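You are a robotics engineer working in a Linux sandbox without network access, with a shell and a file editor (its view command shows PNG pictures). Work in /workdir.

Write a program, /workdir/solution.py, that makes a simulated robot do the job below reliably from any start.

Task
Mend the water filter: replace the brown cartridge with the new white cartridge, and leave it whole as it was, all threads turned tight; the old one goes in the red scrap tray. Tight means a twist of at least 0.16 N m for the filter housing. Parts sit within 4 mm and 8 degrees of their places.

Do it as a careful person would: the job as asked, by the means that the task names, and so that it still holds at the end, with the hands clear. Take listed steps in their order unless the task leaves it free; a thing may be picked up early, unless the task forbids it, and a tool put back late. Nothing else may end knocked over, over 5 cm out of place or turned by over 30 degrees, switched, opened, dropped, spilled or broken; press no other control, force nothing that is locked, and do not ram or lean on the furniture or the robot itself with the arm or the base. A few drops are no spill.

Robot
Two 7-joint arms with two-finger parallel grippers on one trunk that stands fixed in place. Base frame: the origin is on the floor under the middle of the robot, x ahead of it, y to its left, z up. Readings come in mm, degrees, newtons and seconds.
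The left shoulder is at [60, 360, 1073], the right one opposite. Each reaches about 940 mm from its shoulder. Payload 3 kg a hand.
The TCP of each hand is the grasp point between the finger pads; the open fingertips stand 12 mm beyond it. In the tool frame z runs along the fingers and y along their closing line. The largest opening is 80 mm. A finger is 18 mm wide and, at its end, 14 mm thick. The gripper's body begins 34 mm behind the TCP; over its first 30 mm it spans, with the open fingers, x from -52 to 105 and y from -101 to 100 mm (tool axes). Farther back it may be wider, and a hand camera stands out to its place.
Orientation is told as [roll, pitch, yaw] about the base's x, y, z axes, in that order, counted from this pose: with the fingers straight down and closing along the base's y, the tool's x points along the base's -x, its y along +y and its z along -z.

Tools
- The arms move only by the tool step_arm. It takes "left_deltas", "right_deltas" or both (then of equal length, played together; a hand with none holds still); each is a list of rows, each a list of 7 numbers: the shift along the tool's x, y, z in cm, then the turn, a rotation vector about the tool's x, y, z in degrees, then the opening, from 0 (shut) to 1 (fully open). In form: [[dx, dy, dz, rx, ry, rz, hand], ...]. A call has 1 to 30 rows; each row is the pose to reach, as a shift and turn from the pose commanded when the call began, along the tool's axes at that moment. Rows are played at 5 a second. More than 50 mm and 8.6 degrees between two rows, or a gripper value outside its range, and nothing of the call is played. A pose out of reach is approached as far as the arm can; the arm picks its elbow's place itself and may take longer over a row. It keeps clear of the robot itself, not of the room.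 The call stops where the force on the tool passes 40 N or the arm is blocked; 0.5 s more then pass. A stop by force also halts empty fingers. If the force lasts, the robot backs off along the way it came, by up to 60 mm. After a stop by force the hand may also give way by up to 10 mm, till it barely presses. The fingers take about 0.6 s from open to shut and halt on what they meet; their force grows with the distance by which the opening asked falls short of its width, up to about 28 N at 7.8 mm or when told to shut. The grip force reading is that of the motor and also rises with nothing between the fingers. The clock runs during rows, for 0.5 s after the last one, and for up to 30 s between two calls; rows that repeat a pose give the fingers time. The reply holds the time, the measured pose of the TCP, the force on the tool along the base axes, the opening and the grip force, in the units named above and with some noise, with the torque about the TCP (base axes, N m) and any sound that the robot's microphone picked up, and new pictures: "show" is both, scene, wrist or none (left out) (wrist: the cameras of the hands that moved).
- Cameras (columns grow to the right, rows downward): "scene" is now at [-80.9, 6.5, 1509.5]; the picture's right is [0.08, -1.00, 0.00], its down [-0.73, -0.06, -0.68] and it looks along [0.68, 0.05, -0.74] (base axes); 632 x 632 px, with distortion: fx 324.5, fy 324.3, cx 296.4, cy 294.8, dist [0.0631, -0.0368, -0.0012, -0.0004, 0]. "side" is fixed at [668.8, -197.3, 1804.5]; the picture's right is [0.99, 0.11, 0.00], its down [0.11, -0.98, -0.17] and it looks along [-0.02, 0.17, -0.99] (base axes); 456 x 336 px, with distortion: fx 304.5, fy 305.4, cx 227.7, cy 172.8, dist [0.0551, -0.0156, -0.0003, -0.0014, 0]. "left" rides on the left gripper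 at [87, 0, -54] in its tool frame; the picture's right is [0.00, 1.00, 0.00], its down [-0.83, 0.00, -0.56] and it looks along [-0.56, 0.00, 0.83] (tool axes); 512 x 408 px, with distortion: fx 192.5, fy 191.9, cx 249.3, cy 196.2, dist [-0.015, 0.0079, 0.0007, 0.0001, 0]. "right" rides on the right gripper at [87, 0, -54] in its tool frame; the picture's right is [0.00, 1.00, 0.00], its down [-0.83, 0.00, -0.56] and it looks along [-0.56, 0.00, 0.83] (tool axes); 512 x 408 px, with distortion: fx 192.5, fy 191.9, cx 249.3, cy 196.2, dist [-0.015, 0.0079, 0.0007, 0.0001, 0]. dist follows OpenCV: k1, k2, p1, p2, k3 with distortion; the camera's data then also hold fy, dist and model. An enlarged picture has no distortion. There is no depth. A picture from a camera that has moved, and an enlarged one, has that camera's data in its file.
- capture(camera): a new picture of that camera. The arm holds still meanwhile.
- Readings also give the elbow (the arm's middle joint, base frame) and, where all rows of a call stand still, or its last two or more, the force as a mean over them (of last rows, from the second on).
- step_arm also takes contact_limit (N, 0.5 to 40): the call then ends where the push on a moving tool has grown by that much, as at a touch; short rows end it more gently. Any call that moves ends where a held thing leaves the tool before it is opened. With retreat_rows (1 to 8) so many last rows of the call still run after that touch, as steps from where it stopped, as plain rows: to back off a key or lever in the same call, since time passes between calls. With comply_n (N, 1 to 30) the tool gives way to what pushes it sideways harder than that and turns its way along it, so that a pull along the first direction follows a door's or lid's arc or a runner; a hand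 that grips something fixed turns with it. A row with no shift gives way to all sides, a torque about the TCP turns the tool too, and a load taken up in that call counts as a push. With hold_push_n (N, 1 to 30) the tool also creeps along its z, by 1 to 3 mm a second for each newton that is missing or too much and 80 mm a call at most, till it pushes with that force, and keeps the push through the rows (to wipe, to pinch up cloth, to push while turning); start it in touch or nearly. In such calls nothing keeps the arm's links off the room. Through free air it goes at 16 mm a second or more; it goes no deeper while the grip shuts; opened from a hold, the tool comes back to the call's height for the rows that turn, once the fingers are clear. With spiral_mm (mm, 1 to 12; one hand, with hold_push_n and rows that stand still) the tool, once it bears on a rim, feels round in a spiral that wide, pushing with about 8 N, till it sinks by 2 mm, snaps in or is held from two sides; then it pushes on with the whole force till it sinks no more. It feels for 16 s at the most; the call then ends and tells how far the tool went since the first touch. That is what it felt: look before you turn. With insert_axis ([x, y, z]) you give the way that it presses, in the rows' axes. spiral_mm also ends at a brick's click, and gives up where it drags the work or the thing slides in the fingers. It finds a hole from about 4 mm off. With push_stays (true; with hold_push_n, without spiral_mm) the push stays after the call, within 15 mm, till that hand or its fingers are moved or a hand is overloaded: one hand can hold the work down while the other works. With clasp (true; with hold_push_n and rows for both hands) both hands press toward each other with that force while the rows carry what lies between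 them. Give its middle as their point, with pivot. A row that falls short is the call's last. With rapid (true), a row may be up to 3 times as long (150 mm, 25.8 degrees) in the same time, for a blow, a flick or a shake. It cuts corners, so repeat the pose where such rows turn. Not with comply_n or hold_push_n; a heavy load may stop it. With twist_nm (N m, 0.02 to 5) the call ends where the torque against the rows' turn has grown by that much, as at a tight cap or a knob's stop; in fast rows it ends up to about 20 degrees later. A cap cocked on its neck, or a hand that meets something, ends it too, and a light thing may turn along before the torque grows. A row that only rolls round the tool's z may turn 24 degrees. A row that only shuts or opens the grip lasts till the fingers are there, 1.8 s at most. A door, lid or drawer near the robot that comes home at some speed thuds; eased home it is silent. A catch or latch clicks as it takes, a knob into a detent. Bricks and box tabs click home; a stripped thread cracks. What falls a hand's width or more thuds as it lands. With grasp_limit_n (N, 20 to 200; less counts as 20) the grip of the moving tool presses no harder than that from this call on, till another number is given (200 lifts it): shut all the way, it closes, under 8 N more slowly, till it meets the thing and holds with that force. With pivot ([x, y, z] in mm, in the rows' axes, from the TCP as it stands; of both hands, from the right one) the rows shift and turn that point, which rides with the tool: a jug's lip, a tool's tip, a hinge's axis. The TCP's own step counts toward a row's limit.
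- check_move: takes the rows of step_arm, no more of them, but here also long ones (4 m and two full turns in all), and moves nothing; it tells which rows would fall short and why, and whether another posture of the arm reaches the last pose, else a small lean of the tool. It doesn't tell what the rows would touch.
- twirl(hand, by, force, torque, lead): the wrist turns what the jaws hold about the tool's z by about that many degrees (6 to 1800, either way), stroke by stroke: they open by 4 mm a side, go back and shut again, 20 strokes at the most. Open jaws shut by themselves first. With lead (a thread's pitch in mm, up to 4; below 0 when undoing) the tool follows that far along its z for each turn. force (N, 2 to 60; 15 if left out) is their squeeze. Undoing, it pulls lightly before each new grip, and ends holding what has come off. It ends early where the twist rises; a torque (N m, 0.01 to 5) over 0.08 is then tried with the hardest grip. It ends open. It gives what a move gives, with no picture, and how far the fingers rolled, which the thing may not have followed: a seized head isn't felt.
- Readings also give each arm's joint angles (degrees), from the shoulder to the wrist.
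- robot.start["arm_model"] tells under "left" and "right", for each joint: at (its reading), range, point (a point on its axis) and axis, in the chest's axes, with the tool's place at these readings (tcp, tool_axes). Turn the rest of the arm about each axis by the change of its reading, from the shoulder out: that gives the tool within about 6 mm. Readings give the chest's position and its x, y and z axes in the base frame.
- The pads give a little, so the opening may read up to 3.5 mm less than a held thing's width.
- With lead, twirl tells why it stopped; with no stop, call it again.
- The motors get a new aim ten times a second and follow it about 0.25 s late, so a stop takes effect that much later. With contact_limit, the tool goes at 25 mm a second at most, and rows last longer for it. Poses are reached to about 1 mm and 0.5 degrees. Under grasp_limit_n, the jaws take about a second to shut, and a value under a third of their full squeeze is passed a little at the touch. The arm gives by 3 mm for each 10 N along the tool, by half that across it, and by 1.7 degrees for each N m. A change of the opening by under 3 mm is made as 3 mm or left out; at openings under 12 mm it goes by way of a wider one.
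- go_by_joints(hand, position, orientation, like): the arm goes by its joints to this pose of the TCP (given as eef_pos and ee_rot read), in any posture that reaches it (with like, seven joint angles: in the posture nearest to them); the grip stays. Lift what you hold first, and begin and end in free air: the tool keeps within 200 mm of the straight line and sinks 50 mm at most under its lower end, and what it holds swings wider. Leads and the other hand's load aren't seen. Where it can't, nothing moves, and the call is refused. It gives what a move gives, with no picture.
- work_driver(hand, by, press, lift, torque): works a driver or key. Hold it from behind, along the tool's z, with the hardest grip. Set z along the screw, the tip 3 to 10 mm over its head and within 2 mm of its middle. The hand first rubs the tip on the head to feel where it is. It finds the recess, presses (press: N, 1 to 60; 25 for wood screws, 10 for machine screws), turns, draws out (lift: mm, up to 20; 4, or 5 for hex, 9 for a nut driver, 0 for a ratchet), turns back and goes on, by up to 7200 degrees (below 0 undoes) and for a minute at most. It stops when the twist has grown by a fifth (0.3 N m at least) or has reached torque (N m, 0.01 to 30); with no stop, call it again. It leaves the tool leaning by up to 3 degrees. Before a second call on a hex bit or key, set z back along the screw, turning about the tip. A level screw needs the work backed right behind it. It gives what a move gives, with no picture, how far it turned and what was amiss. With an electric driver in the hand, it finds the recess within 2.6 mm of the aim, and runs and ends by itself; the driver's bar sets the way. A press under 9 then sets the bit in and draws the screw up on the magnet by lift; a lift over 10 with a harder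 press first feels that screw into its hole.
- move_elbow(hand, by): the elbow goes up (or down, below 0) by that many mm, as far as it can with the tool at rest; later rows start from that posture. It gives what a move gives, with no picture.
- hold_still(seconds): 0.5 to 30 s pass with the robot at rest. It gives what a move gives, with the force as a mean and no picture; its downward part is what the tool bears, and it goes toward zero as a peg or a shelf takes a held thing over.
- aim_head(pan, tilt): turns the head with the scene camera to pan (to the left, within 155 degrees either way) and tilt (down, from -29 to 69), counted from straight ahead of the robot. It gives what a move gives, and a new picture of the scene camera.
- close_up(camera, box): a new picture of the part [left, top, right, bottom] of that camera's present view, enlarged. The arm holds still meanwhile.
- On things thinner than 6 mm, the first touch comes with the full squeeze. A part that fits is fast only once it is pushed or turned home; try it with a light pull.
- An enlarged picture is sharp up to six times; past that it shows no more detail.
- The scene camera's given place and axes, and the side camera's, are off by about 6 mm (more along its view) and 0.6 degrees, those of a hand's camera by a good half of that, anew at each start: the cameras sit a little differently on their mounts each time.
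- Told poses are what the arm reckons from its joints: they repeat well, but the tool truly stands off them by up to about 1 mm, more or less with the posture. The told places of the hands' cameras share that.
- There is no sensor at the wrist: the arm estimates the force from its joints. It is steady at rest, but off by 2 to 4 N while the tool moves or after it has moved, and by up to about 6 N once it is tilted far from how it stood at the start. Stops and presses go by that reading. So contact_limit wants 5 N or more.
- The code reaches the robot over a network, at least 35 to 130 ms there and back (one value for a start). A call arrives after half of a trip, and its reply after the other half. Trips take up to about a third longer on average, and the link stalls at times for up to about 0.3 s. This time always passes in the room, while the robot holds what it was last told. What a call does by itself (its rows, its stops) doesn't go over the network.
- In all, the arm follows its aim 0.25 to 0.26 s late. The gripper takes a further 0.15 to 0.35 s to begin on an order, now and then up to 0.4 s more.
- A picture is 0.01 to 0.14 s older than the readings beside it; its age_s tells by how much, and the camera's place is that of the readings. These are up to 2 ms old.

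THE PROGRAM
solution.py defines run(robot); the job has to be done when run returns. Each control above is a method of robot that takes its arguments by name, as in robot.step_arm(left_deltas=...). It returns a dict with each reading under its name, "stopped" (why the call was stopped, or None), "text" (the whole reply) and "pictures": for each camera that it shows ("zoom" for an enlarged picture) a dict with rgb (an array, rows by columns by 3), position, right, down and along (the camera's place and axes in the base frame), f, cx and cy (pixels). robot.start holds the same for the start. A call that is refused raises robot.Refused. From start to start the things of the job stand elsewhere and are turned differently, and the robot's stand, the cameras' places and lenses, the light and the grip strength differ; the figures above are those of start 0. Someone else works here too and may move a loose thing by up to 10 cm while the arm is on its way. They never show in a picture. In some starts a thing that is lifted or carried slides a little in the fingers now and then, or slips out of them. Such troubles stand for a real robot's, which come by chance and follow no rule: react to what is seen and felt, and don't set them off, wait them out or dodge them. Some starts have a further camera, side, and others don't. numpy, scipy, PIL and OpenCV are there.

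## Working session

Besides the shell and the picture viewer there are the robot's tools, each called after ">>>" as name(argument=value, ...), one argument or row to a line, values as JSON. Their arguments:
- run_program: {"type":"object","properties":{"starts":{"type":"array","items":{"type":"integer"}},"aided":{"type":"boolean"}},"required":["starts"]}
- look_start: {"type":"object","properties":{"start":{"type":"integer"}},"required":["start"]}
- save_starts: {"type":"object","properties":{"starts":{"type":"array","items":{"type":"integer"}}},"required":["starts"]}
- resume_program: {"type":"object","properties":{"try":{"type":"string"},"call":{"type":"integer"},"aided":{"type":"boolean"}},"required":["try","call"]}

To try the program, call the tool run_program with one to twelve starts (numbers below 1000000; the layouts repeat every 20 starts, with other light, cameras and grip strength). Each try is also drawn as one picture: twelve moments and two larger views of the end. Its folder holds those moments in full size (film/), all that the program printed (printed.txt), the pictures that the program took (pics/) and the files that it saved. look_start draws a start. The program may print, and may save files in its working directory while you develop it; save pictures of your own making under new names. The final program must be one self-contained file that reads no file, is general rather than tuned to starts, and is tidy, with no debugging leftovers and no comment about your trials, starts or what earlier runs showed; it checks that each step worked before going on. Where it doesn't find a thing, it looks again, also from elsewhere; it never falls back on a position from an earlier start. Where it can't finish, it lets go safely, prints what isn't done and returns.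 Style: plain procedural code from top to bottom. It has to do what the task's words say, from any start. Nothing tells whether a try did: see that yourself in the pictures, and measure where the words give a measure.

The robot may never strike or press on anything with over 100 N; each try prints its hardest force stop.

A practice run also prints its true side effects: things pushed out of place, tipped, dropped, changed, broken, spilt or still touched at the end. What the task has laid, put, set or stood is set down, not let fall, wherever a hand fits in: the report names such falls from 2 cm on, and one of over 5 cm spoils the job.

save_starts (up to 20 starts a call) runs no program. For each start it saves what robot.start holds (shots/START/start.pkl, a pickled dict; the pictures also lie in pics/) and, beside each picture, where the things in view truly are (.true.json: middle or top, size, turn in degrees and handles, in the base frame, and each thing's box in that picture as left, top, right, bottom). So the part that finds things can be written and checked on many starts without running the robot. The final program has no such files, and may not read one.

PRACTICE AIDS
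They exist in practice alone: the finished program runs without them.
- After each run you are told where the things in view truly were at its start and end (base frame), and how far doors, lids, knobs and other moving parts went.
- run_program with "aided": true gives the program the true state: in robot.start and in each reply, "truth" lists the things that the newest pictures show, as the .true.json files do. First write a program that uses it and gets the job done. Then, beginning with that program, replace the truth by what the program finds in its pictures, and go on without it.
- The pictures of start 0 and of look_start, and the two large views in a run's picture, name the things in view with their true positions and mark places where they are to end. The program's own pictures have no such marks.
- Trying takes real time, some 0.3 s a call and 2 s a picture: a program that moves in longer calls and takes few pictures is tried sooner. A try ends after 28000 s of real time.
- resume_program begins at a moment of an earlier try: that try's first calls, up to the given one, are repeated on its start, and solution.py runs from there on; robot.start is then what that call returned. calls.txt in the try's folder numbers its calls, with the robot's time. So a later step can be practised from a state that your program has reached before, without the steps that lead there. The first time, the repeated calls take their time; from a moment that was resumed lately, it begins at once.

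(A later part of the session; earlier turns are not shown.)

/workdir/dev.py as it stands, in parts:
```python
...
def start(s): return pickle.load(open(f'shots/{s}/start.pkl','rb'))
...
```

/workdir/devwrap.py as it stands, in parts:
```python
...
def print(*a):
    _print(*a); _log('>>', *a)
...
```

>>> resume_program(
  try="048_start185648",
  call=195,
)

```text
start 185648: the program ran to its end; ended at 268 s after 4 calls; force stops 0; side effects: filter housing is still touched; picture: runs/052_start185648/film.png
truly, at the start (base frame, mm): water filter base middle [609.0, 3.0, 815.0], turned -119.0 degrees; white cartridge middle [650.0, 301.0, 811.0], turned -104.0 degrees; cartridge stopper middle [623.0, 46.0, 899.0], turned -119.0 degrees; filter housing middle [623.0, 46.0, 852.0], turned -119.0 degrees; brown cartridge middle [623.0, 46.0, 838.0], turned -119.0 degrees; filter scrap top [591.0, -228.0, 754.0], turned -85.0 degrees; red scrap tray middle [591.0, -228.0, 767.0], turned -85.0 degrees; teal tray middle [650.0, 301.0, 756.0], turned -104.0 degrees
truly, at the end (base frame, mm): water filter base middle [608.0, 18.0, 815.0], turned -117.0 degrees; white cartridge middle [621.0, 58.0, 840.0], turned -101.0 degrees; cartridge stopper middle [622.0, 54.0, 901.0], turned -120.0 degrees; filter housing middle [623.0, 54.0, 900.0], turned -22.0 degrees; brown cartridge middle [591.0, -229.0, 811.0], turned -121.0 degrees; filter scrap top [592.0, -228.0, 754.0], turned -85.0 degrees; teal tray middle [650.0, 301.0, 756.0], turned -104.0 degrees; red scrap tray middle [592.0, -228.0, 767.0], turned -85.0 degrees; water filter leaflet middle [904.0, -143.0, 883.0], turned -85.0 degrees
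start t 266.8 pos [621.7, 42.0, 961.5] rot [-0.2, -0.3, 0.1] F [0.6, 3.2, -2.3] T [0.31, 0.09, -0.3] gap 79.9 grip 0.5 None
time: 266.8
left_eef_pos: [621.7, 42.0, 961.5]
left_ee_rot: [-0.2, -0.3, 0.1]
left_contact_force: [0.6, 3.2, -2.3]
left_torque: [0.31, 0.09, -0.3]
left_finger_gap: 79.9
left_grip_force: 0.5
left_joint angles: [23.6, 23.1, 6.5, 103.7, -3.2, 53.0, 31.7]
left_elbow: [238.9, 271.0, 1331.0]
right_eef_pos: [559.8, -343.9, 1149.7]
right_ee_rot: [0.1, 0.0, 0.2]
right_contact_force: [-0.7, -0.8, 0.2]
right_torque: [0.24, 0.02, -0.01]
right_finger_gap: 69.7
right_grip_force: 0.0
right_joint angles: [4.2, -10.8, -2.2, 119.1, -0.3, 71.7, 1.9]
right_elbow: [82.1, -362.0, 1399.0]
left joints allow a turn about the tool's z of: [270.0, -90.0]
chest position: [0.1, 0.1, 1072.9]
chest axes: [[1.0, 0.0, 0.0], [0.0, 1.0, -0.0001], [0.0, 0.0001, 1.0]]
head pan, tilt: [0.0, 45.0]
still t 268.0 pos [621.7, 41.8, 961.6] rot [-0.1, -0.3, 0.1] F [0.5, 3.2, -1.9] T [0.31, 0.1, -0.3] gap 79.9 grip 0.8 None
```

```bash
cd /workdir && cat > probe_stick.py <<'EOF'
import numpy as np
def show(tag, r):
    print(tag, 't', r['time'], 'pos', r['left_eef_pos'], 'rot', r['left_ee_rot'], 'F', r['left_contact_force'], 'T', r['left_torque'],
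          'gap', r['left_finger_gap'], 'grip', r['left_grip_force'], r.get('stopped'))
def run(robot):
    show('start', robot.start)
    robot.capture(camera='left')
    for k in range(2):
        r = robot.step_arm(left_deltas=[[0,0,0,0,0,0,0]]*2); show('shut', r)
        r = robot.step_arm(left_deltas=[[0,0,0,0,0,0,1]]*2); show('open', r)
        robot.capture(camera='left')
EOF
cp probe_stick.py solution.py
```

```text
(no output)
```

>>> resume_program(
  try="048_start185648",
  call=193,
)

```text
start 185648: the program ran to its end; ended at 280 s after 7 calls; force stops 0; side effects: filter housing is still touched; picture: runs/053_start185648/film.png
truly, at the start (base frame, mm): water filter base middle [609.0, 3.0, 815.0], turned -119.0 degrees; white cartridge middle [650.0, 301.0, 811.0], turned -104.0 degrees; cartridge stopper middle [623.0, 46.0, 899.0], turned -119.0 degrees; filter housing middle [623.0, 46.0, 852.0], turned -119.0 degrees; brown cartridge middle [623.0, 46.0, 838.0], turned -119.0 degrees; filter scrap top [591.0, -228.0, 754.0], turned -85.0 degrees; red scrap tray middle [591.0, -228.0, 767.0], turned -85.0 degrees; teal tray middle [650.0, 301.0, 756.0], turned -104.0 degrees
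truly, at the end (base frame, mm): water filter base middle [610.0, 3.0, 815.0], turned -118.0 degrees; white cartridge middle [624.0, 46.0, 838.0], turned -104.0 degrees; filter housing middle [624.0, 46.0, 861.0], turned -22.0 degrees; brown cartridge middle [591.0, -229.0, 811.0], turned -121.0 degrees; filter scrap top [592.0, -228.0, 754.0], turned -85.0 degrees; teal tray middle [650.0, 301.0, 756.0], turned -104.0 degrees; red scrap tray middle [592.0, -228.0, 767.0], turned -85.0 degrees; water filter leaflet middle [904.0, -143.0, 883.0], turned -85.0 degrees
start t 265.1 pos [621.8, 40.8, 923.6] rot [-0.7, -0.3, 0.0] F [1.3, -7.2, -1.0] T [-0.25, 0.08, -0.24] gap 78.7 grip 0.0 None
shut t 266.5 pos [623.3, 46.7, 921.8] rot [0.0, 0.1, 0.1] F [5.5, 2.2, 0.4] T [0.09, 0.33, -0.15] gap 54.7 grip 35.4 None
open t 272.7 pos [623.6, 46.6, 921.8] rot [0.0, 0.2, 0.2] F [2.0, 0.2, 0.2] T [-0.07, 0.23, -0.1] gap 54.7 grip 0.1 None
shut t 273.9 pos [623.6, 46.6, 921.8] rot [0.0, 0.2, 0.1] F [1.8, 0.2, 0.3] T [-0.09, 0.21, -0.12] gap 54.7 grip 35.5 None
open t 279.7 pos [623.6, 46.6, 921.8] rot [0.0, 0.2, 0.2] F [1.6, 0.2, 0.2] T [-0.07, 0.23, -0.12] gap 54.7 grip 0.0 None
```

```bash
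cd /workdir && cat > probe_stick.py <<'EOF'
import numpy as np
def show(tag, r):
    print(tag, 't', r['time'], 'pos', r['left_eef_pos'], 'rot', r['left_ee_rot'], 'F', r['left_contact_force'], 'T', r['left_torque'],
          'gap', r['left_finger_gap'], 'grip', r['left_grip_force'], r.get('stopped'))
def run(robot):
    show('start', robot.start)
    robot.close_up(camera='left', box=[130,130,370,330])
    r = robot.step_arm(left_deltas=[[0,0,0,0,0,0,0]]*2); show('shut', r)
    r = robot.step_arm(left_deltas=[[0,0,0,0,0,0,1]]*2); show('open', r)
    print([l for l in r['text'].split('\n') if not l.startswith(('left_', 'right_', 'chest', 'head'))])
    robot.close_up(camera='left', box=[130,130,370,330])
    for row in ([0,0,0,0,0,6,1], [0,0,0,0,0,-12,1], [0,0,0.2,0,0,0,1], [0,0,-0.4,0,0,0,1], [0.3,0,0,0,0,0,1]):
        r = robot.step_arm(left_deltas=[row]*2); show(str(row), r)
    robot.close_up(camera='left', box=[130,130,370,330])
EOF
cp probe_stick.py solution.py
```

```text
(no output)
```

>>> resume_program(
  try="048_start185648",
  call=193,
)

```text
start 185648: the program ran to its end; ended at 278 s after 10 calls; force stops 0; side effects: filter housing is still touched; picture: runs/054_start185648/film.png
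truly, at the start (base frame, mm): water filter base middle [609.0, 3.0, 815.0], turned -119.0 degrees; white cartridge middle [650.0, 301.0, 811.0], turned -104.0 degrees; cartridge stopper middle [623.0, 46.0, 899.0], turned -119.0 degrees; filter housing middle [623.0, 46.0, 852.0], turned -119.0 degrees; brown cartridge middle [623.0, 46.0, 838.0], turned -119.0 degrees; filter scrap top [591.0, -228.0, 754.0], turned -85.0 degrees; red scrap tray middle [591.0, -228.0, 767.0], turned -85.0 degrees; teal tray middle [650.0, 301.0, 756.0], turned -104.0 degrees
truly, at the end (base frame, mm): water filter base middle [610.0, 3.0, 815.0], turned -115.0 degrees; white cartridge middle [621.0, 47.0, 839.0], turned -100.0 degrees; filter housing middle [621.0, 47.0, 861.0], turned -16.0 degrees; brown cartridge middle [591.0, -229.0, 811.0], turned -121.0 degrees; filter scrap top [592.0, -228.0, 754.0], turned -85.0 degrees; teal tray middle [650.0, 301.0, 756.0], turned -104.0 degrees; red scrap tray middle [592.0, -228.0, 767.0], turned -85.0 degrees; water filter leaflet middle [904.0, -143.0, 883.0], turned -85.0 degrees
start t 265.1 pos [621.8, 40.8, 923.6] rot [-0.7, -0.3, 0.0] F [1.3, -7.2, -1.0] T [-0.25, 0.08, -0.24] gap 78.7 grip 0.0 None
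shut t 266.5 pos [623.3, 46.7, 921.8] rot [0.0, 0.1, 0.1] F [5.5, 2.2, 0.4] T [0.09, 0.33, -0.15] gap 54.7 grip 35.4 None
open t 272.7 pos [623.6, 46.6, 921.8] rot [0.0, 0.2, 0.2] F [2.0, 0.2, 0.2] T [-0.07, 0.23, -0.1] gap 54.7 grip 0.1 None
['time: 272.7', "left joints allow a turn about the tool's z of: [270.0, -120.0]"]
[0, 0, 0, 0, 0, 6, 1] t 273.7 pos [623.5, 46.6, 921.7] rot [0.0, 0.1, -5.6] F [1.8, 2.9, -0.3] T [0.1, 0.03, -0.07] gap 54.7 grip 0.1 None
[0, 0, 0, 0, 0, -12, 1] t 274.7 pos [621.7, 46.2, 922.0] rot [0.0, 0.2, 5.3] F [-1.1, 3.3, -0.1] T [0.34, 0.03, -0.53] gap 54.7 grip 0.1 None
[0, 0, 0.2, 0, 0, 0, 1] t 275.6 pos [621.7, 46.2, 922.0] rot [0.0, 0.2, 5.3] F [-1.0, 2.7, 2.8] T [0.36, 0.09, -0.53] gap 54.7 grip 0.1 None
[0, 0, -0.4, 0, 0, 0, 1] t 276.6 pos [621.7, 46.2, 922.0] rot [0.0, 0.2, 5.3] F [0.7, 2.1, -3.0] T [0.32, 0.06, -0.52] gap 54.7 grip 0.1 None
[0.3, 0, 0, 0, 0, 0, 1] t 277.5 pos [620.7, 47.3, 922.3] rot [0.0, 0.1, 6.0] F [4.3, 3.2, -3.7] T [0.4, 0.13, -0.2] gap 54.7 grip 0.0 None
```

```bash
cd /workdir && ls runs/054_start185648/pics && python - <<'EOF'
import glob, cv2, numpy as np
fs=sorted(glob.glob('runs/054_start185648/pics/*zoom.png'))[-3:]
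ims=[cv2.resize(cv2.imread(f),(600,500)) for f in fs]
cv2.imwrite('/tmp/m2.png',np.hstack(ims)); print(fs)
EOF
```

```text
229_zoom.json
229_zoom.png
232_zoom.json
232_zoom.png
239_zoom.json
239_zoom.png
['runs/054_start185648/pics/229_zoom.png', 'runs/054_start185648/pics/232_zoom.png', 'runs/054_start185648/pics/239_zoom.png']
```

View /tmp/m2.png

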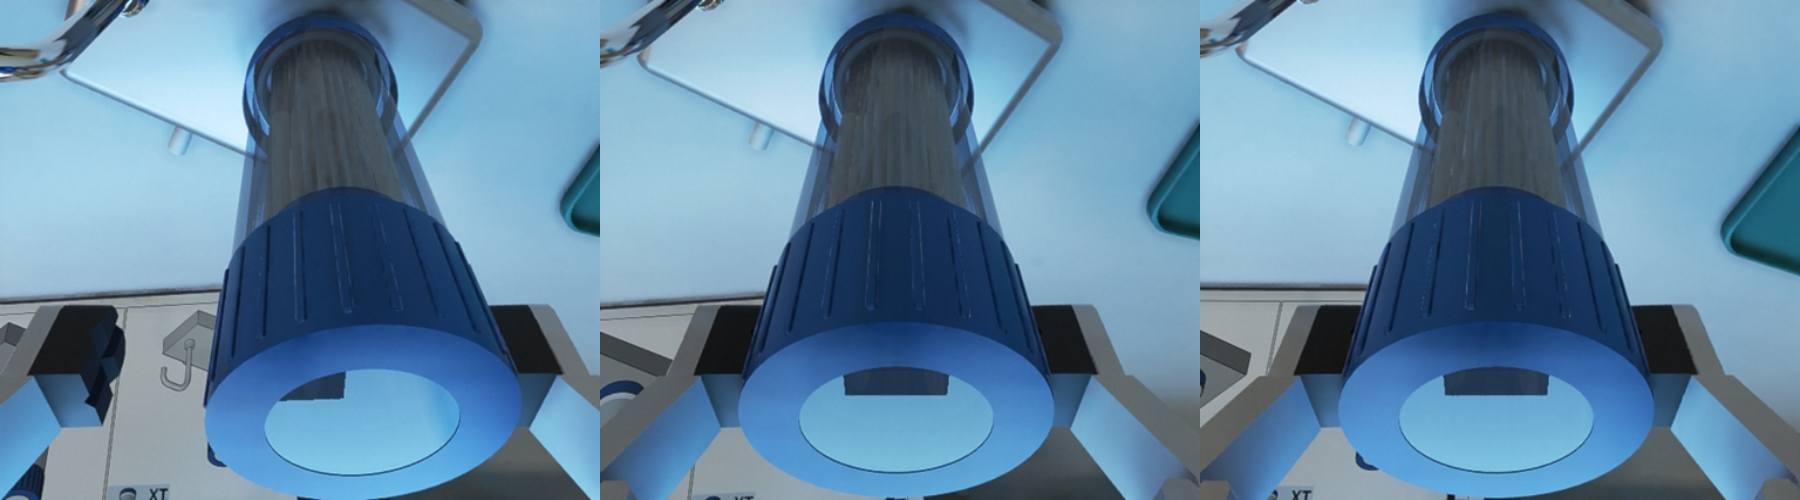

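```bash
cd /workdir && cp final_v3.py solution.py; python - <<'EOF'
import glob
def calls(r):
    return [(int(l.split()[0]), float(l.split()[1]), l.split()[-1]) for l in open(r+'/calls.txt')]
for r in ('runs/048_start141263','runs/048_start152384'):
    c=calls(r); print(r, len(c), c[-1])
    print(' '.join('%d:%s%.1f'%(n,{'step_arm':'','close_up':'Z','capture':'C','move_elbow':'E','aim_head':'H'}.get(k,k),t-c[i-1][1]) for i,(n,t,k) in enumerate(c) if i))
EOF
```

```text
runs/048_start141263 259 (259, 363.6, 'step_arm')
2:Z0.2 3:4.0 4:3.4 5:Z0.1 6:2.0 7:Z0.1 8:1.0 9:Z0.1 10:2.3 11:Z0.1 12:3.6 13:Z0.1 14:3.1 15:Z0.1 16:1.8 17:0.8 18:0.8 19:2.7 20:2.1 21:Z0.1 22:6.1 23:Z0.1 24:2.0 25:1.0 26:1.3 27:1.9 28:2.0 29:1.4 30:2.2 31:0.8 32:0.8 33:0.8 34:1.9 35:2.0 36:1.6 37:2.3 38:0.8 39:0.8 40:0.8 41:1.9 42:2.0 43:1.4 44:2.2 45:0.9 46:2.1 47:2.0 48:1.4 49:2.2 50:0.8 51:0.9 52:1.9 53:2.0 54:1.4 55:2.2 56:0.8 57:1.9 58:2.0 59:1.4 60:2.3 61:0.8 62:1.9 63:2.1 64:2.6 65:2.4 66:Z0.1 67:Z0.4 68:Z0.3 69:2.3 70:1.7 71:Z0.1 72:1.5 73:1.4 74:2.3 75:1.4 76:1.2 77:0.8 78:Z0.1 79:1.0 80:1.7 81:Z0.2 82:2.6 83:1.0 84:0.8 85:1.7 86:1.6 87:1.2 88:Z0.1 89:2.4 90:0.8 91:Z0.1 92:Z1.5 93:1.1 94:0.9 95:0.8 96:1.6 97:2.2 98:1.5 99:1.1 100:0.8 101:Z0.1 102:4.0 103:3.8 104:Z0.1 105:2.1 106:Z0.1 107:2.2 108:Z0.1 109:3.8 110:Z0.1 111:4.1 112:Z0.1 113:2.5 114:1.7 115:2.8 116:0.8 117:0.8 118:2.1 119:2.4 120:Z0.2 121:C0.4 122:3.9 123:Z0.1 124:3.0 125:C0.2 126:Z0.3 127:1.3 128:0.8 129:0.8 130:2.4 131:2.3 132:1.6 133:1.2 134:0.8 135:Z0.2 136:3.9 137:2.6 138:Z0.1 139:2.7 140:1.7 141:2.0 142:1.9 143:1.9 144:Z0.1 145:2.6 146:Z0.1 147:1.3 148:Z0.2 149:Z0.2 150:1.0 151:0.8 152:2.4 153:2.4 154:1.5 155:1.4 156:0.8 157:Z0.1 158:1.9 159:0.8 160:Z0.1 161:1.4 162:1.8 163:0.7 164:0.9 165:2.6 166:1.9 167:1.6 168:Z0.1 169:2.4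 170:1.7 171:Z0.1 172:Z0.2 173:1.2 174:6.6 175:1.2 176:2.4 177:1.4 178:1.2 179:1.8 180:Z0.1 181:1.9 182:2.6 183:1.9 184:0.8 185:2.0 186:1.9 187:2.2 188:0.8 189:0.8 190:0.8 191:1.9 192:0.8 193:2.0 194:1.8 195:2.3 196:0.8 197:0.8 198:1.9 199:0.8 200:2.8 201:1.8 202:2.2 203:0.8 204:0.8 205:2.0 206:0.8 207:2.0 208:1.8 209:2.2 210:0.9 211:0.8 212:0.8 213:1.9 214:0.8 215:2.0 216:1.8 217:2.2 218:0.8 219:2.2 220:0.8 221:2.0 222:1.6 223:2.2 224:0.8 225:0.8 226:1.9 227:0.9 228:0.7 229:0.9 230:0.8 231:0.8 232:0.8 233:0.8 234:0.8 235:0.8 236:0.8 237:0.8 238:0.9 239:0.8 240:0.8 241:0.8 242:0.8 243:0.8 244:0.8 245:0.8 246:0.9 247:0.8 248:0.8 249:0.8 250:0.8 251:0.8 252:0.8 253:0.8 254:1.8 255:1.2 256:0.8 257:Z0.2 258:3.4 259:0.8
runs/048_start152384 259 (259, 346.3, 'step_arm')
2:Z0.2 3:4.3 4:2.2 5:Z0.0 6:0.9 7:Z0.1 8:0.9 9:Z0.0 10:2.2 11:Z0.1 12:3.7 13:Z0.1 14:3.4 15:Z0.1 16:1.8 17:2.6 18:1.8 19:Z0.1 20:6.0 21:Z0.1 22:2.3 23:1.1 24:0.8 25:2.1 26:2.0 27:1.3 28:2.2 29:0.8 30:2.1 31:1.9 32:1.2 33:2.1 34:0.8 35:2.0 36:2.0 37:1.3 38:2.2 39:0.7 40:0.8 41:0.7 42:1.9 43:1.9 44:1.4 45:2.1 46:0.8 47:1.8 48:2.0 49:1.3 50:2.2 51:0.7 52:0.8 53:1.8 54:2.0 55:1.3 56:2.2 57:0.7 58:0.8 59:2.0 60:2.0 61:2.5 62:2.4 63:Z0.0 64:Z0.4 65:Z0.3 66:2.7 67:1.6 68:Z0.0 69:1.5 70:0.7 71:0.8 72:1.3 73:2.5 74:1.4 75:1.1 76:0.8 77:Z0.0 78:0.9 79:2.5 80:Z0.1 81:2.6 82:0.9 83:0.7 84:1.6 85:1.3 86:1.2 87:Z0.0 88:2.9 89:0.8 90:Z0.0 91:Z1.3 92:1.0 93:0.7 94:0.8 95:1.6 96:2.1 97:1.5 98:1.1 99:0.7 100:Z0.1 101:3.3 102:3.5 103:Z0.1 104:2.2 105:Z0.1 106:2.2 107:Z0.0 108:3.8 109:Z0.0 110:2.9 111:Z0.1 112:2.8 113:1.7 114:0.8 115:0.7 116:2.6 117:0.7 118:2.1 119:2.1 120:Z0.1 121:C0.4 122:2.7 123:1.1 124:C0.1 125:Z0.1 126:1.3 127:2.4 128:2.2 129:1.4 130:1.2 131:0.7 132:Z0.1 133:3.5 134:2.1 135:Z0.1 136:2.6 137:1.7 138:1.9 139:2.1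 140:1.7 141:Z0.1 142:2.8 143:Z0.1 144:1.2 145:Z0.1 146:Z0.1 147:1.2 148:0.7 149:0.8 150:2.3 151:2.1 152:1.4 153:1.3 154:0.8 155:Z0.0 156:2.9 157:Z0.0 158:1.5 159:1.8 160:0.7 161:0.8 162:2.5 163:0.8 164:1.8 165:1.6 166:Z0.0 167:2.5 168:2.6 169:Z0.0 170:Z0.2 171:1.0 172:0.8 173:0.8 174:6.5 175:1.4 176:1.9 177:1.3 178:1.2 179:1.9 180:Z0.1 181:1.8 182:2.5 183:0.8 184:0.7 185:2.1 186:0.7 187:2.0 188:1.8 189:2.1 190:0.8 191:1.8 192:0.8 193:1.9 194:1.8 195:2.2 196:0.7 197:1.8 198:0.8 199:1.9 200:1.8 201:2.3 202:0.7 203:0.8 204:0.7 205:1.9 206:0.7 207:2.0 208:1.8 209:2.1 210:0.7 211:1.9 212:0.7 213:2.0 214:1.8 215:2.1 216:0.8 217:0.7 218:1.9 219:0.7 220:2.0 221:1.6 222:2.3 223:0.7 224:0.8 225:0.7 226:2.1 227:0.7 228:0.8 229:0.7 230:0.8 231:0.7 232:0.8 233:0.7 234:0.8 235:0.7 236:0.8 237:0.7 238:0.8 239:0.7 240:0.8 241:0.7 242:0.8 243:0.7 244:0.8 245:0.7 246:0.8 247:0.7 248:0.8 249:0.7 250:0.8 251:0.7 252:0.8 253:0.7 254:1.8 255:1.1 256:0.9 257:Z0.1 258:3.1 259:0.7
```

View /workdir/runs/048_start141263/film.png

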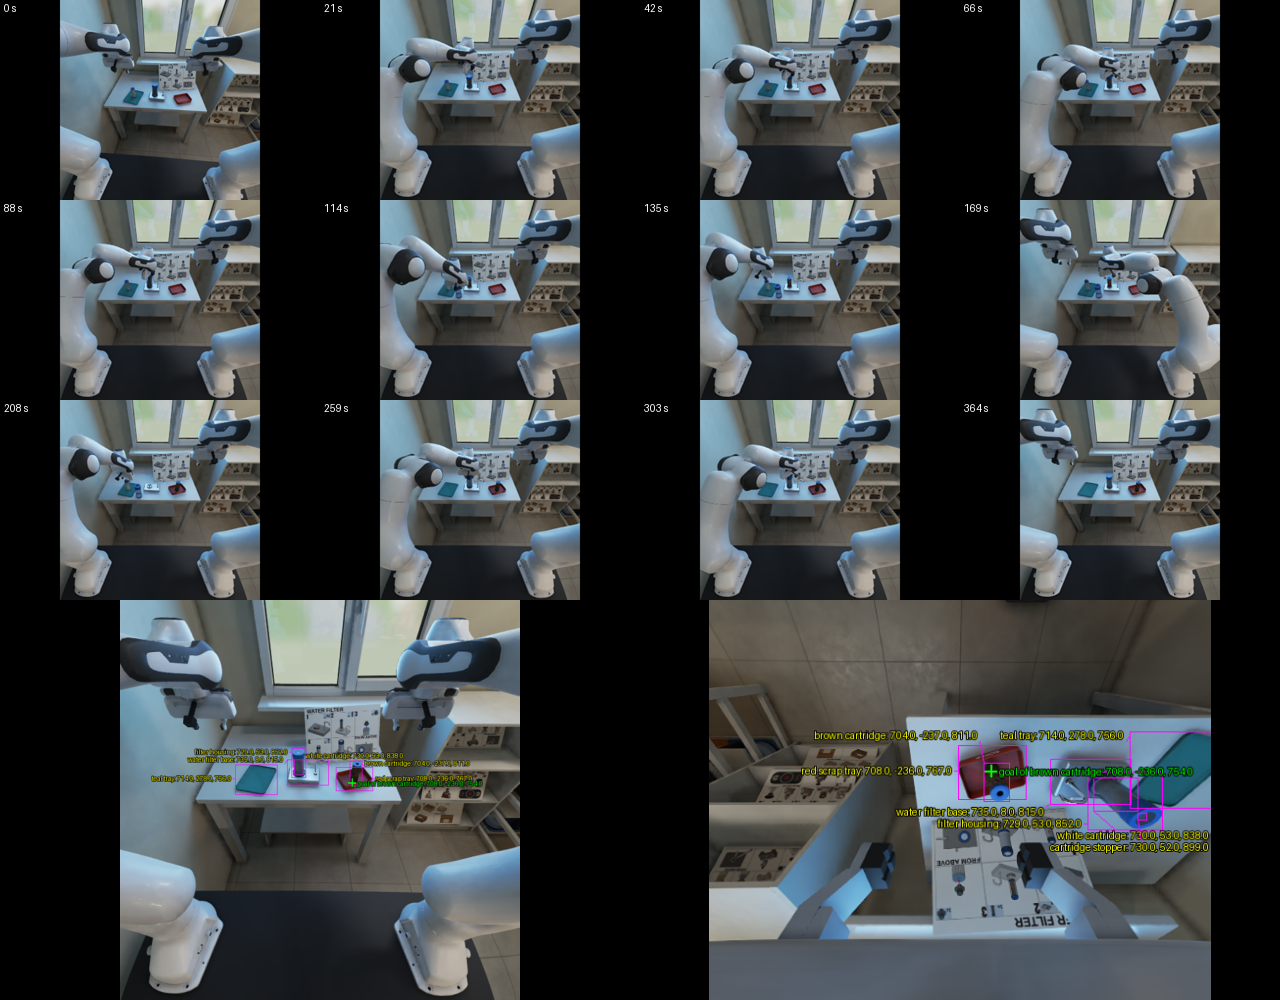

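```bash
cd /workdir && cat > solution.py <<'EOF'
def run(robot):
    r = robot.start
    print('t', r['time'], 'pos', r['left_eef_pos'], 'rot', r['left_ee_rot'], 'F', r['left_contact_force'], 'gap', r['left_finger_gap'], r.get('stopped'))
EOF
```

```text
(no output)
```

>>> resume_program(
  try="048_start141263",
  call=176,
)

```text
start 141263: the program ran to its end; ended at 259 s after 0 calls; force stops 1, the hardest at 40 N; side effects: filter housing is still touched; picture: runs/055_start141263/film.png
truly, at the start (base frame, mm): water filter base middle [735.0, 8.0, 815.0], turned -93.0 degrees; white cartridge middle [714.0, 278.0, 811.0], turned -103.0 degrees; cartridge stopper middle [729.0, 52.0, 899.0], turned -93.0 degrees; filter housing middle [729.0, 52.0, 852.0], turned -93.0 degrees; brown cartridge middle [729.0, 52.0, 838.0], turned -93.0 degrees; filter scrap top [708.0, -236.0, 754.0], turned -71.0 degrees; red scrap tray middle [708.0, -236.0, 767.0], turned -71.0 degrees; teal tray middle [714.0, 278.0, 756.0], turned -103.0 degrees
truly, at the end (base frame, mm): water filter base middle [735.0, 8.0, 815.0], turned -93.0 degrees; white cartridge middle [730.0, 53.0, 838.0], turned -73.0 degrees; cartridge stopper middle [730.0, 52.0, 899.0], turned -125.0 degrees; filter housing middle [729.0, 53.0, 861.0], turned 4.0 degrees; brown cartridge middle [704.0, -237.0, 811.0], turned -123.0 degrees; filter scrap top [708.0, -236.0, 754.0], turned -71.0 degrees; teal tray middle [714.0, 278.0, 756.0], turned -103.0 degrees; red scrap tray middle [708.0, -236.0, 767.0], turned -71.0 degrees; water filter leaflet middle [959.0, -188.0, 883.0], turned -83.0 degrees
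t 258.7 pos [729.2, 52.7, 907.2] rot [-0.1, -0.8, 0.1] F [-1.4, 1.6, 2.1] gap 55.7 stopped in row 9 (left hand): the force on the tool changed by as much as was asked; the commanded pose now lies on the row's line, as far along as the tool got
```

>>> resume_program(
  try="048_start141263",
  call=66,
)

```text
start 141263: the program ran to its end; ended at 104 s after 0 calls; force stops 1, the hardest at 40 N; side effects: filter housing is still touched; picture: runs/056_start141263/film.png
truly, at the start (base frame, mm): water filter base middle [735.0, 8.0, 815.0], turned -93.0 degrees; white cartridge middle [714.0, 278.0, 811.0], turned -103.0 degrees; cartridge stopper middle [729.0, 52.0, 899.0], turned -93.0 degrees; filter housing middle [729.0, 52.0, 852.0], turned -93.0 degrees; brown cartridge middle [729.0, 52.0, 838.0], turned -93.0 degrees; filter scrap top [708.0, -236.0, 754.0], turned -71.0 degrees; red scrap tray middle [708.0, -236.0, 767.0], turned -71.0 degrees; teal tray middle [714.0, 278.0, 756.0], turned -103.0 degrees
truly, at the end (base frame, mm): water filter base middle [735.0, 8.0, 815.0], turned -93.0 degrees; white cartridge middle [714.0, 278.0, 811.0], turned -103.0 degrees; cartridge stopper middle [730.0, 52.0, 899.0], turned -93.0 degrees; filter housing middle [730.0, 51.0, 1008.0], turned 53.0 degrees; brown cartridge middle [729.0, 52.0, 838.0], turned -93.0 degrees; filter scrap top [708.0, -236.0, 754.0], turned -71.0 degrees; teal tray middle [714.0, 278.0, 756.0], turned -103.0 degrees; water filter leaflet middle [959.0, -188.0, 883.0], turned -83.0 degrees; red scrap tray middle [708.0, -236.0, 767.0], turned -71.0 degrees
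t 104.0 pos [729.9, 51.3, 1053.7] rot [0.0, -0.2, 48.3] F [0.8, -0.3, -1.4] gap 55.7 None
```

>>> resume_program(
  try="048_start141263",
  call=22,
)

```text
start 141263: the program ran to its end; ended at 36 s after 0 calls; force stops 0; side effects: filter housing is still touched; picture: runs/057_start141263/film.png
truly, at the start (base frame, mm): water filter base middle [735.0, 8.0, 815.0], turned -93.0 degrees; white cartridge middle [714.0, 278.0, 811.0], turned -103.0 degrees; cartridge stopper middle [729.0, 52.0, 899.0], turned -93.0 degrees; filter housing middle [729.0, 52.0, 852.0], turned -93.0 degrees; brown cartridge middle [729.0, 52.0, 838.0], turned -93.0 degrees; filter scrap top [708.0, -236.0, 754.0], turned -71.0 degrees; red scrap tray middle [708.0, -236.0, 767.0], turned -71.0 degrees; teal tray middle [714.0, 278.0, 756.0], turned -103.0 degrees
truly, at the end (base frame, mm): water filter base middle [735.0, 8.0, 815.0], turned -93.0 degrees; white cartridge middle [714.0, 278.0, 811.0], turned -103.0 degrees; cartridge stopper middle [729.0, 52.0, 899.0], turned -93.0 degrees; filter housing middle [729.0, 52.0, 852.0], turned -45.0 degrees; brown cartridge middle [729.0, 52.0, 838.0], turned -93.0 degrees; filter scrap top [708.0, -236.0, 754.0], turned -71.0 degrees; teal tray middle [714.0, 278.0, 756.0], turned -103.0 degrees; red scrap tray middle [708.0, -236.0, 767.0], turned -71.0 degrees; water filter leaflet middle [959.0, -188.0, 883.0], turned -83.0 degrees
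t 35.9 pos [729.5, 52.4, 898.5] rot [0.3, -0.2, -72.3] F [-7.1, 1.6, 15.1] gap 55.7 None
```

>>> resume_program(
  try="048_start141263",
  call=63,
)

```text
start 141263: the program ran to its end; ended at 99 s after 0 calls; force stops 1, the hardest at 40 N; side effects: filter housing is still touched; picture: runs/058_start141263/film.png
truly, at the start (base frame, mm): water filter base middle [735.0, 8.0, 815.0], turned -93.0 degrees; white cartridge middle [714.0, 278.0, 811.0], turned -103.0 degrees; cartridge stopper middle [729.0, 52.0, 899.0], turned -93.0 degrees; filter housing middle [729.0, 52.0, 852.0], turned -93.0 degrees; brown cartridge middle [729.0, 52.0, 838.0], turned -93.0 degrees; filter scrap top [708.0, -236.0, 754.0], turned -71.0 degrees; red scrap tray middle [708.0, -236.0, 767.0], turned -71.0 degrees; teal tray middle [714.0, 278.0, 756.0], turned -103.0 degrees
truly, at the end (base frame, mm): water filter base middle [735.0, 8.0, 815.0], turned -93.0 degrees; white cartridge middle [714.0, 278.0, 811.0], turned -103.0 degrees; cartridge stopper middle [730.0, 52.0, 899.0], turned -93.0 degrees; filter housing middle [729.0, 52.0, 861.0], turned 53.0 degrees; brown cartridge middle [729.0, 52.0, 838.0], turned -93.0 degrees; filter scrap top [708.0, -236.0, 754.0], turned -71.0 degrees; teal tray middle [714.0, 278.0, 756.0], turned -103.0 degrees; red scrap tray middle [708.0, -236.0, 767.0], turned -71.0 degrees; water filter leaflet middle [959.0, -188.0, 883.0], turned -83.0 degrees
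t 98.9 pos [729.6, 52.6, 907.8] rot [0.0, 0.0, 48.3] F [-0.2, 1.7, 0.0] gap 55.7 None
```

>>> resume_program(
  try="048_start141263",
  call=28,
)

```text
start 141263: the program ran to its end; ended at 44 s after 0 calls; force stops 1, the hardest at 40 N; side effects: filter housing is still touched; picture: runs/059_start141263/film.png
truly, at the start (base frame, mm): water filter base middle [735.0, 8.0, 815.0], turned -93.0 degrees; white cartridge middle [714.0, 278.0, 811.0], turned -103.0 degrees; cartridge stopper middle [729.0, 52.0, 899.0], turned -93.0 degrees; filter housing middle [729.0, 52.0, 852.0], turned -93.0 degrees; brown cartridge middle [729.0, 52.0, 838.0], turned -93.0 degrees; filter scrap top [708.0, -236.0, 754.0], turned -71.0 degrees; red scrap tray middle [708.0, -236.0, 767.0], turned -71.0 degrees; teal tray middle [714.0, 278.0, 756.0], turned -103.0 degrees
truly, at the end (base frame, mm): water filter base middle [735.0, 8.0, 815.0], turned -93.0 degrees; white cartridge middle [714.0, 278.0, 811.0], turned -103.0 degrees; cartridge stopper middle [729.0, 52.0, 899.0], turned -93.0 degrees; filter housing middle [729.0, 52.0, 854.0], turned 123.0 degrees; brown cartridge middle [729.0, 52.0, 838.0], turned -93.0 degrees; filter scrap top [708.0, -236.0, 754.0], turned -71.0 degrees; teal tray middle [714.0, 278.0, 756.0], turned -103.0 degrees; red scrap tray middle [708.0, -236.0, 767.0], turned -71.0 degrees; water filter leaflet middle [959.0, -188.0, 883.0], turned -83.0 degrees
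t 44.2 pos [729.3, 52.7, 899.8] rot [0.0, 0.0, 48.3] F [0.4, 0.6, 1.5] gap 55.7 None
```

>>> resume_program(
  try="048_start141263",
  call=46,
)

```text
start 141263: the program ran to its end; ended at 71 s after 0 calls; force stops 0; side effects: filter housing is still touched; picture: runs/060_start141263/film.png
truly, at the start (base frame, mm): water filter base middle [735.0, 8.0, 815.0], turned -93.0 degrees; white cartridge middle [714.0, 278.0, 811.0], turned -103.0 degrees; cartridge stopper middle [729.0, 52.0, 899.0], turned -93.0 degrees; filter housing middle [729.0, 52.0, 852.0], turned -93.0 degrees; brown cartridge middle [729.0, 52.0, 838.0], turned -93.0 degrees; filter scrap top [708.0, -236.0, 754.0], turned -71.0 degrees; red scrap tray middle [708.0, -236.0, 767.0], turned -71.0 degrees; teal tray middle [714.0, 278.0, 756.0], turned -103.0 degrees
truly, at the end (base frame, mm): water filter base middle [735.0, 8.0, 815.0], turned -93.0 degrees; white cartridge middle [714.0, 278.0, 811.0], turned -103.0 degrees; cartridge stopper middle [730.0, 52.0, 899.0], turned -93.0 degrees; filter housing middle [729.0, 52.0, 856.0], turned 99.0 degrees; brown cartridge middle [729.0, 52.0, 838.0], turned -93.0 degrees; filter scrap top [708.0, -236.0, 754.0], turned -71.0 degrees; teal tray middle [714.0, 278.0, 756.0], turned -103.0 degrees; red scrap tray middle [708.0, -236.0, 767.0], turned -71.0 degrees; water filter leaflet middle [959.0, -188.0, 883.0], turned -83.0 degrees
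t 70.9 pos [728.9, 52.0, 902.9] rot [0.0, -0.2, -119.6] F [-3.5, -0.7, 1.8] gap 55.7 None
```

>>> resume_program(
  try="048_start141263",
  call=24,
)

```text
start 141263: the program ran to its end; ended at 38 s after 0 calls; force stops 0; side effects: none; picture: runs/061_start141263/film.png
truly, at the start (base frame, mm): water filter base middle [735.0, 8.0, 815.0], turned -93.0 degrees; white cartridge middle [714.0, 278.0, 811.0], turned -103.0 degrees; cartridge stopper middle [729.0, 52.0, 899.0], turned -93.0 degrees; filter housing middle [729.0, 52.0, 852.0], turned -93.0 degrees; brown cartridge middle [729.0, 52.0, 838.0], turned -93.0 degrees; filter scrap top [708.0, -236.0, 754.0], turned -71.0 degrees; red scrap tray middle [708.0, -236.0, 767.0], turned -71.0 degrees; teal tray middle [714.0, 278.0, 756.0], turned -103.0 degrees
truly, at the end (base frame, mm): water filter base middle [735.0, 8.0, 815.0], turned -93.0 degrees; white cartridge middle [714.0, 278.0, 811.0], turned -103.0 degrees; cartridge stopper middle [729.0, 52.0, 899.0], turned -93.0 degrees; filter housing middle [729.0, 52.0, 852.0], turned -45.0 degrees; brown cartridge middle [729.0, 52.0, 838.0], turned -93.0 degrees; filter scrap top [708.0, -236.0, 754.0], turned -71.0 degrees; teal tray middle [714.0, 278.0, 756.0], turned -103.0 degrees; red scrap tray middle [708.0, -236.0, 767.0], turned -71.0 degrees; water filter leaflet middle [959.0, -188.0, 883.0], turned -83.0 degrees
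t 38.0 pos [730.4, 52.4, 898.5] rot [0.3, -0.2, -72.3] F [-0.1, -1.1, 0.4] gap 79.5 None
```

>>> resume_program(
  try="048_start141263",
  call=26,
)

```text
start 141263: the program ran to its end; ended at 40 s after 0 calls; force stops 1, the hardest at 40 N; side effects: none; picture: runs/062_start141263/film.png
truly, at the start (base frame, mm): water filter base middle [735.0, 8.0, 815.0], turned -93.0 degrees; white cartridge middle [714.0, 278.0, 811.0], turned -103.0 degrees; cartridge stopper middle [729.0, 52.0, 899.0], turned -93.0 degrees; filter housing middle [729.0, 52.0, 852.0], turned -93.0 degrees; brown cartridge middle [729.0, 52.0, 838.0], turned -93.0 degrees; filter scrap top [708.0, -236.0, 754.0], turned -71.0 degrees; red scrap tray middle [708.0, -236.0, 767.0], turned -71.0 degrees; teal tray middle [714.0, 278.0, 756.0], turned -103.0 degrees
truly, at the end (base frame, mm): water filter base middle [735.0, 8.0, 815.0], turned -93.0 degrees; white cartridge middle [714.0, 278.0, 811.0], turned -103.0 degrees; cartridge stopper middle [729.0, 52.0, 899.0], turned -93.0 degrees; filter housing middle [729.0, 52.0, 852.0], turned -46.0 degrees; brown cartridge middle [729.0, 52.0, 838.0], turned -93.0 degrees; filter scrap top [708.0, -236.0, 754.0], turned -71.0 degrees; teal tray middle [714.0, 278.0, 756.0], turned -103.0 degrees; red scrap tray middle [708.0, -236.0, 767.0], turned -71.0 degrees; water filter leaflet middle [959.0, -188.0, 883.0], turned -83.0 degrees
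t 40.3 pos [729.2, 52.4, 898.4] rot [0.0, 0.3, -120.3] F [0.5, 0.7, -0.2] gap 79.5 None
```

>>> resume_program(
  try="048_start141263",
  call=27,
)

```text
start 141263: the program ran to its end; ended at 42 s after 0 calls; force stops 1, the hardest at 40 N; side effects: filter housing is still touched; picture: runs/063_start141263/film.png
truly, at the start (base frame, mm): water filter base middle [735.0, 8.0, 815.0], turned -93.0 degrees; white cartridge middle [714.0, 278.0, 811.0], turned -103.0 degrees; cartridge stopper middle [729.0, 52.0, 899.0], turned -93.0 degrees; filter housing middle [729.0, 52.0, 852.0], turned -93.0 degrees; brown cartridge middle [729.0, 52.0, 838.0], turned -93.0 degrees; filter scrap top [708.0, -236.0, 754.0], turned -71.0 degrees; red scrap tray middle [708.0, -236.0, 767.0], turned -71.0 degrees; teal tray middle [714.0, 278.0, 756.0], turned -103.0 degrees
truly, at the end (base frame, mm): water filter base middle [735.0, 8.0, 815.0], turned -93.0 degrees; white cartridge middle [714.0, 278.0, 811.0], turned -103.0 degrees; cartridge stopper middle [729.0, 52.0, 899.0], turned -93.0 degrees; filter housing middle [729.0, 52.0, 852.0], turned -46.0 degrees; brown cartridge middle [729.0, 52.0, 838.0], turned -93.0 degrees; filter scrap top [708.0, -236.0, 754.0], turned -71.0 degrees; teal tray middle [714.0, 278.0, 756.0], turned -103.0 degrees; red scrap tray middle [708.0, -236.0, 767.0], turned -71.0 degrees; water filter leaflet middle [959.0, -188.0, 883.0], turned -83.0 degrees
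t 42.2 pos [729.3, 52.6, 898.4] rot [0.0, 0.3, -119.8] F [0.0, 0.5, -0.1] gap 55.7 None
```

>>> resume_program(
  try="048_start141263",
  call=25,
)

```text
start 141263: the program ran to its end; ended at 39 s after 0 calls; force stops 1, the hardest at 40 N; side effects: none; picture: runs/064_start141263/film.png
truly, at the start (base frame, mm): water filter base middle [735.0, 8.0, 815.0], turned -93.0 degrees; white cartridge middle [714.0, 278.0, 811.0], turned -103.0 degrees; cartridge stopper middle [729.0, 52.0, 899.0], turned -93.0 degrees; filter housing middle [729.0, 52.0, 852.0], turned -93.0 degrees; brown cartridge middle [729.0, 52.0, 838.0], turned -93.0 degrees; filter scrap top [708.0, -236.0, 754.0], turned -71.0 degrees; red scrap tray middle [708.0, -236.0, 767.0], turned -71.0 degrees; teal tray middle [714.0, 278.0, 756.0], turned -103.0 degrees
truly, at the end (base frame, mm): water filter base middle [735.0, 8.0, 815.0], turned -93.0 degrees; white cartridge middle [714.0, 278.0, 811.0], turned -103.0 degrees; cartridge stopper middle [729.0, 52.0, 899.0], turned -93.0 degrees; filter housing middle [729.0, 52.0, 852.0], turned -46.0 degrees; brown cartridge middle [729.0, 52.0, 838.0], turned -93.0 degrees; filter scrap top [708.0, -236.0, 754.0], turned -71.0 degrees; teal tray middle [714.0, 278.0, 756.0], turned -103.0 degrees; red scrap tray middle [708.0, -236.0, 767.0], turned -71.0 degrees; water filter leaflet middle [959.0, -188.0, 883.0], turned -83.0 degrees
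t 39.0 pos [729.4, 52.2, 888.9] rot [0.1, -0.2, -97.9] F [0.1, -0.7, -0.2] gap 79.5 stopped in row 2 (left hand): the force on the tool passed its limit at 40 N (the readings are from after the stop); the commanded pose is now the measured one
```

```bash
cd /workdir && cat > solution.py <<'EOF'
def show(tag, r):
    print(tag, 't', r['time'], 'pos', r['left_eef_pos'], 'rot', r['left_ee_rot'], 'F', r['left_contact_force'], 'gap', r['left_finger_gap'], r.get('stopped'))
def run(robot):
    show('start', robot.start)
    print([l for l in robot.start['text'].split('\n') if not l.startswith(('left_', 'right_', 'chest', 'head'))])
    show('open', robot.step_arm(left_deltas=[[0,0,0,0,0,0,1]]*2))
    for k in range(3):
        show('roll', robot.step_arm(left_deltas=[[0,0,0,0,0,4,1],[0,0,0,0,0,8,1]]))
EOF
```

```text
(no output)
```

>>> resume_program(
  try="048_start141263",
  call=22,
)

```text
start 141263: the program ran to its end; ended at 41 s after 4 calls; force stops 0; side effects: none; picture: runs/065_start141263/film.png
truly, at the start (base frame, mm): water filter base middle [735.0, 8.0, 815.0], turned -93.0 degrees; white cartridge middle [714.0, 278.0, 811.0], turned -103.0 degrees; cartridge stopper middle [729.0, 52.0, 899.0], turned -93.0 degrees; filter housing middle [729.0, 52.0, 852.0], turned -93.0 degrees; brown cartridge middle [729.0, 52.0, 838.0], turned -93.0 degrees; filter scrap top [708.0, -236.0, 754.0], turned -71.0 degrees; red scrap tray middle [708.0, -236.0, 767.0], turned -71.0 degrees; teal tray middle [714.0, 278.0, 756.0], turned -103.0 degrees
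truly, at the end (base frame, mm): water filter base middle [735.0, 8.0, 815.0], turned -93.0 degrees; white cartridge middle [714.0, 278.0, 811.0], turned -103.0 degrees; cartridge stopper middle [729.0, 52.0, 899.0], turned -93.0 degrees; filter housing middle [729.0, 52.0, 852.0], turned -45.0 degrees; brown cartridge middle [729.0, 52.0, 838.0], turned -93.0 degrees; filter scrap top [708.0, -236.0, 754.0], turned -71.0 degrees; teal tray middle [714.0, 278.0, 756.0], turned -103.0 degrees; red scrap tray middle [708.0, -236.0, 767.0], turned -71.0 degrees; water filter leaflet middle [959.0, -188.0, 883.0], turned -83.0 degrees
start t 35.9 pos [729.5, 52.4, 898.5] rot [0.3, -0.2, -72.3] F [-7.1, 1.6, 15.1] gap 55.7 None
['time: 35.9', "left joints allow a turn about the tool's z of: [180.0, -180.0]"]
open t 37.7 pos [730.5, 52.3, 898.3] rot [0.3, -0.2, -72.3] F [-0.3, -1.0, 0.7] gap 79.5 None
roll t 38.7 pos [729.9, 51.4, 889.0] rot [-0.1, -0.1, -80.1] F [0.8, -0.1, 0.4] gap 79.5 None
roll t 39.7 pos [730.3, 52.7, 889.1] rot [-0.1, -0.1, -88.2] F [0.5, -0.4, -0.4] gap 79.5 None
roll t 40.7 pos [730.0, 51.6, 889.0] rot [-0.1, 0.0, -95.7] F [0.7, 0.6, 0.1] gap 79.5 None
```

>>> resume_program(
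  try="048_start152384",
  call=20,
)

```text
start 152384: the program ran to its end; ended at 36 s after 4 calls; force stops 0; side effects: none; picture: runs/066_start152384/film.png
truly, at the start (base frame, mm): water filter base middle [545.0, -48.0, 815.0], turned -76.0 degrees; white cartridge middle [578.0, 260.0, 811.0], turned -63.0 degrees; cartridge stopper middle [526.0, -7.0, 899.0], turned -76.0 degrees; filter housing middle [526.0, -7.0, 852.0], turned -76.0 degrees; brown cartridge middle [526.0, -7.0, 838.0], turned -76.0 degrees; filter scrap top [561.0, -287.0, 754.0], turned -82.0 degrees; teal tray middle [578.0, 260.0, 756.0], turned -63.0 degrees; red scrap tray middle [561.0, -287.0, 767.0], turned -82.0 degrees; water filter leaflet middle [812.0, -187.0, 883.0], turned -86.0 degrees
truly, at the end (base frame, mm): water filter base middle [545.0, -48.0, 815.0], turned -76.0 degrees; white cartridge middle [578.0, 260.0, 811.0], turned -63.0 degrees; cartridge stopper middle [526.0, -7.0, 899.0], turned -76.0 degrees; filter housing middle [526.0, -7.0, 852.0], turned -28.0 degrees; brown cartridge middle [526.0, -7.0, 838.0], turned -76.0 degrees; filter scrap top [561.0, -287.0, 754.0], turned -82.0 degrees; teal tray middle [578.0, 260.0, 756.0], turned -63.0 degrees; red scrap tray middle [561.0, -287.0, 767.0], turned -82.0 degrees; water filter leaflet middle [812.0, -187.0, 883.0], turned -86.0 degrees
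start t 31.7 pos [526.0, -7.4, 898.7] rot [0.0, 0.0, -71.9] F [-8.5, 3.5, 14.2] gap 55.2 None
['time: 31.7', "left joints allow a turn about the tool's z of: [210.0, -190.0]"]
open t 33.5 pos [526.0, -7.4, 898.7] rot [0.0, 0.0, -71.9] F [-3.9, -0.6, -1.0] gap 79.9 None
roll t 34.5 pos [525.9, -7.7, 891.3] rot [0.0, 0.0, -79.9] F [-2.0, 0.0, 0.3] gap 79.9 None
roll t 35.4 pos [526.1, -7.8, 891.4] rot [0.1, 0.0, -88.1] F [-2.4, 0.2, -0.7] gap 79.9 None
roll t 36.4 pos [526.1, -7.9, 891.3] rot [0.1, 0.0, -95.8] F [-1.4, 0.7, -0.4] gap 79.9 None
```

```bash
cd /workdir && cat > solution.py <<'EOF'
def show(tag, r):
    print(tag, 't', r['time'], 'pos', r['left_eef_pos'], 'rot', r['left_ee_rot'], 'F', r['left_contact_force'], 'gap', r['left_finger_gap'], (r.get('stopped') or '')[:60])
def run(robot):
    show('start', robot.start)
    for k in range(4):
        show('down', robot.step_arm(left_deltas=[[0,0,0.15,0,0,0,1],[0,0,0.3,0,0,0,1]]))
    robot.close_up(camera='left', box=[130,130,370,330])
    for k in range(3):
        show('up', robot.step_arm(left_deltas=[[0,0,-0.5,0,0,0,1],[0,0,-1,0,0,0,1]]))
    robot.close_up(camera='left', box=[130,130,370,330])
EOF
```

```text
(no output)
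```

>>> resume_program(
  try="048_start185648",
  call=193,
)

```text
start 185648: the program ran to its end; ended at 272 s after 9 calls; force stops 0; side effects: filter housing is still touched; picture: runs/067_start185648/film.png
truly, at the start (base frame, mm): water filter base middle [609.0, 3.0, 815.0], turned -119.0 degrees; white cartridge middle [650.0, 301.0, 811.0], turned -104.0 degrees; cartridge stopper middle [623.0, 46.0, 899.0], turned -119.0 degrees; filter housing middle [623.0, 46.0, 852.0], turned -119.0 degrees; brown cartridge middle [623.0, 46.0, 838.0], turned -119.0 degrees; filter scrap top [591.0, -228.0, 754.0], turned -85.0 degrees; red scrap tray middle [591.0, -228.0, 767.0], turned -85.0 degrees; teal tray middle [650.0, 301.0, 756.0], turned -104.0 degrees
truly, at the end (base frame, mm): water filter base middle [610.0, 15.0, 815.0], turned -116.0 degrees; white cartridge middle [621.0, 59.0, 838.0], turned -101.0 degrees; cartridge stopper middle [621.0, 60.0, 899.0], turned -123.0 degrees; filter housing middle [623.0, 57.0, 879.0], turned -22.0 degrees; brown cartridge middle [591.0, -229.0, 811.0], turned -121.0 degrees; filter scrap top [592.0, -228.0, 754.0], turned -85.0 degrees; teal tray middle [650.0, 301.0, 756.0], turned -104.0 degrees; red scrap tray middle [592.0, -228.0, 767.0], turned -85.0 degrees; water filter leaflet middle [904.0, -143.0, 883.0], turned -85.0 degrees
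start t 265.1 pos [621.8, 40.8, 923.6] rot [-0.7, -0.3, 0.0] F [1.3, -7.2, -1.0] gap 78.7 
down t 266.1 pos [622.1, 40.3, 923.3] rot [-0.5, -0.4, -0.1] F [1.9, -6.9, 4.2] gap 78.5 
down t 267.0 pos [622.4, 39.9, 923.0] rot [-0.3, -0.5, -0.1] F [1.6, -7.9, 9.3] gap 78.4 
down t 268.0 pos [622.7, 38.9, 922.7] rot [-0.1, -0.4, -0.1] F [2.3, -10.0, 12.0] gap 78.4 
down t 268.9 pos [623.2, 38.2, 922.2] rot [0.2, -0.4, -0.1] F [2.4, -10.9, 17.2] gap 78.3 
up t 270.0 pos [622.0, 40.8, 923.4] rot [-0.5, -0.7, -0.2] F [3.5, -6.3, 1.4] gap 78.7 
up t 271.1 pos [622.1, 45.6, 930.2] rot [-0.4, 0.0, 0.1] F [0.0, 0.9, -1.3] gap 79.8 
up t 272.0 pos [622.1, 45.7, 940.3] rot [-0.4, 0.0, 0.1] F [-0.9, 0.0, -1.0] gap 79.8
```

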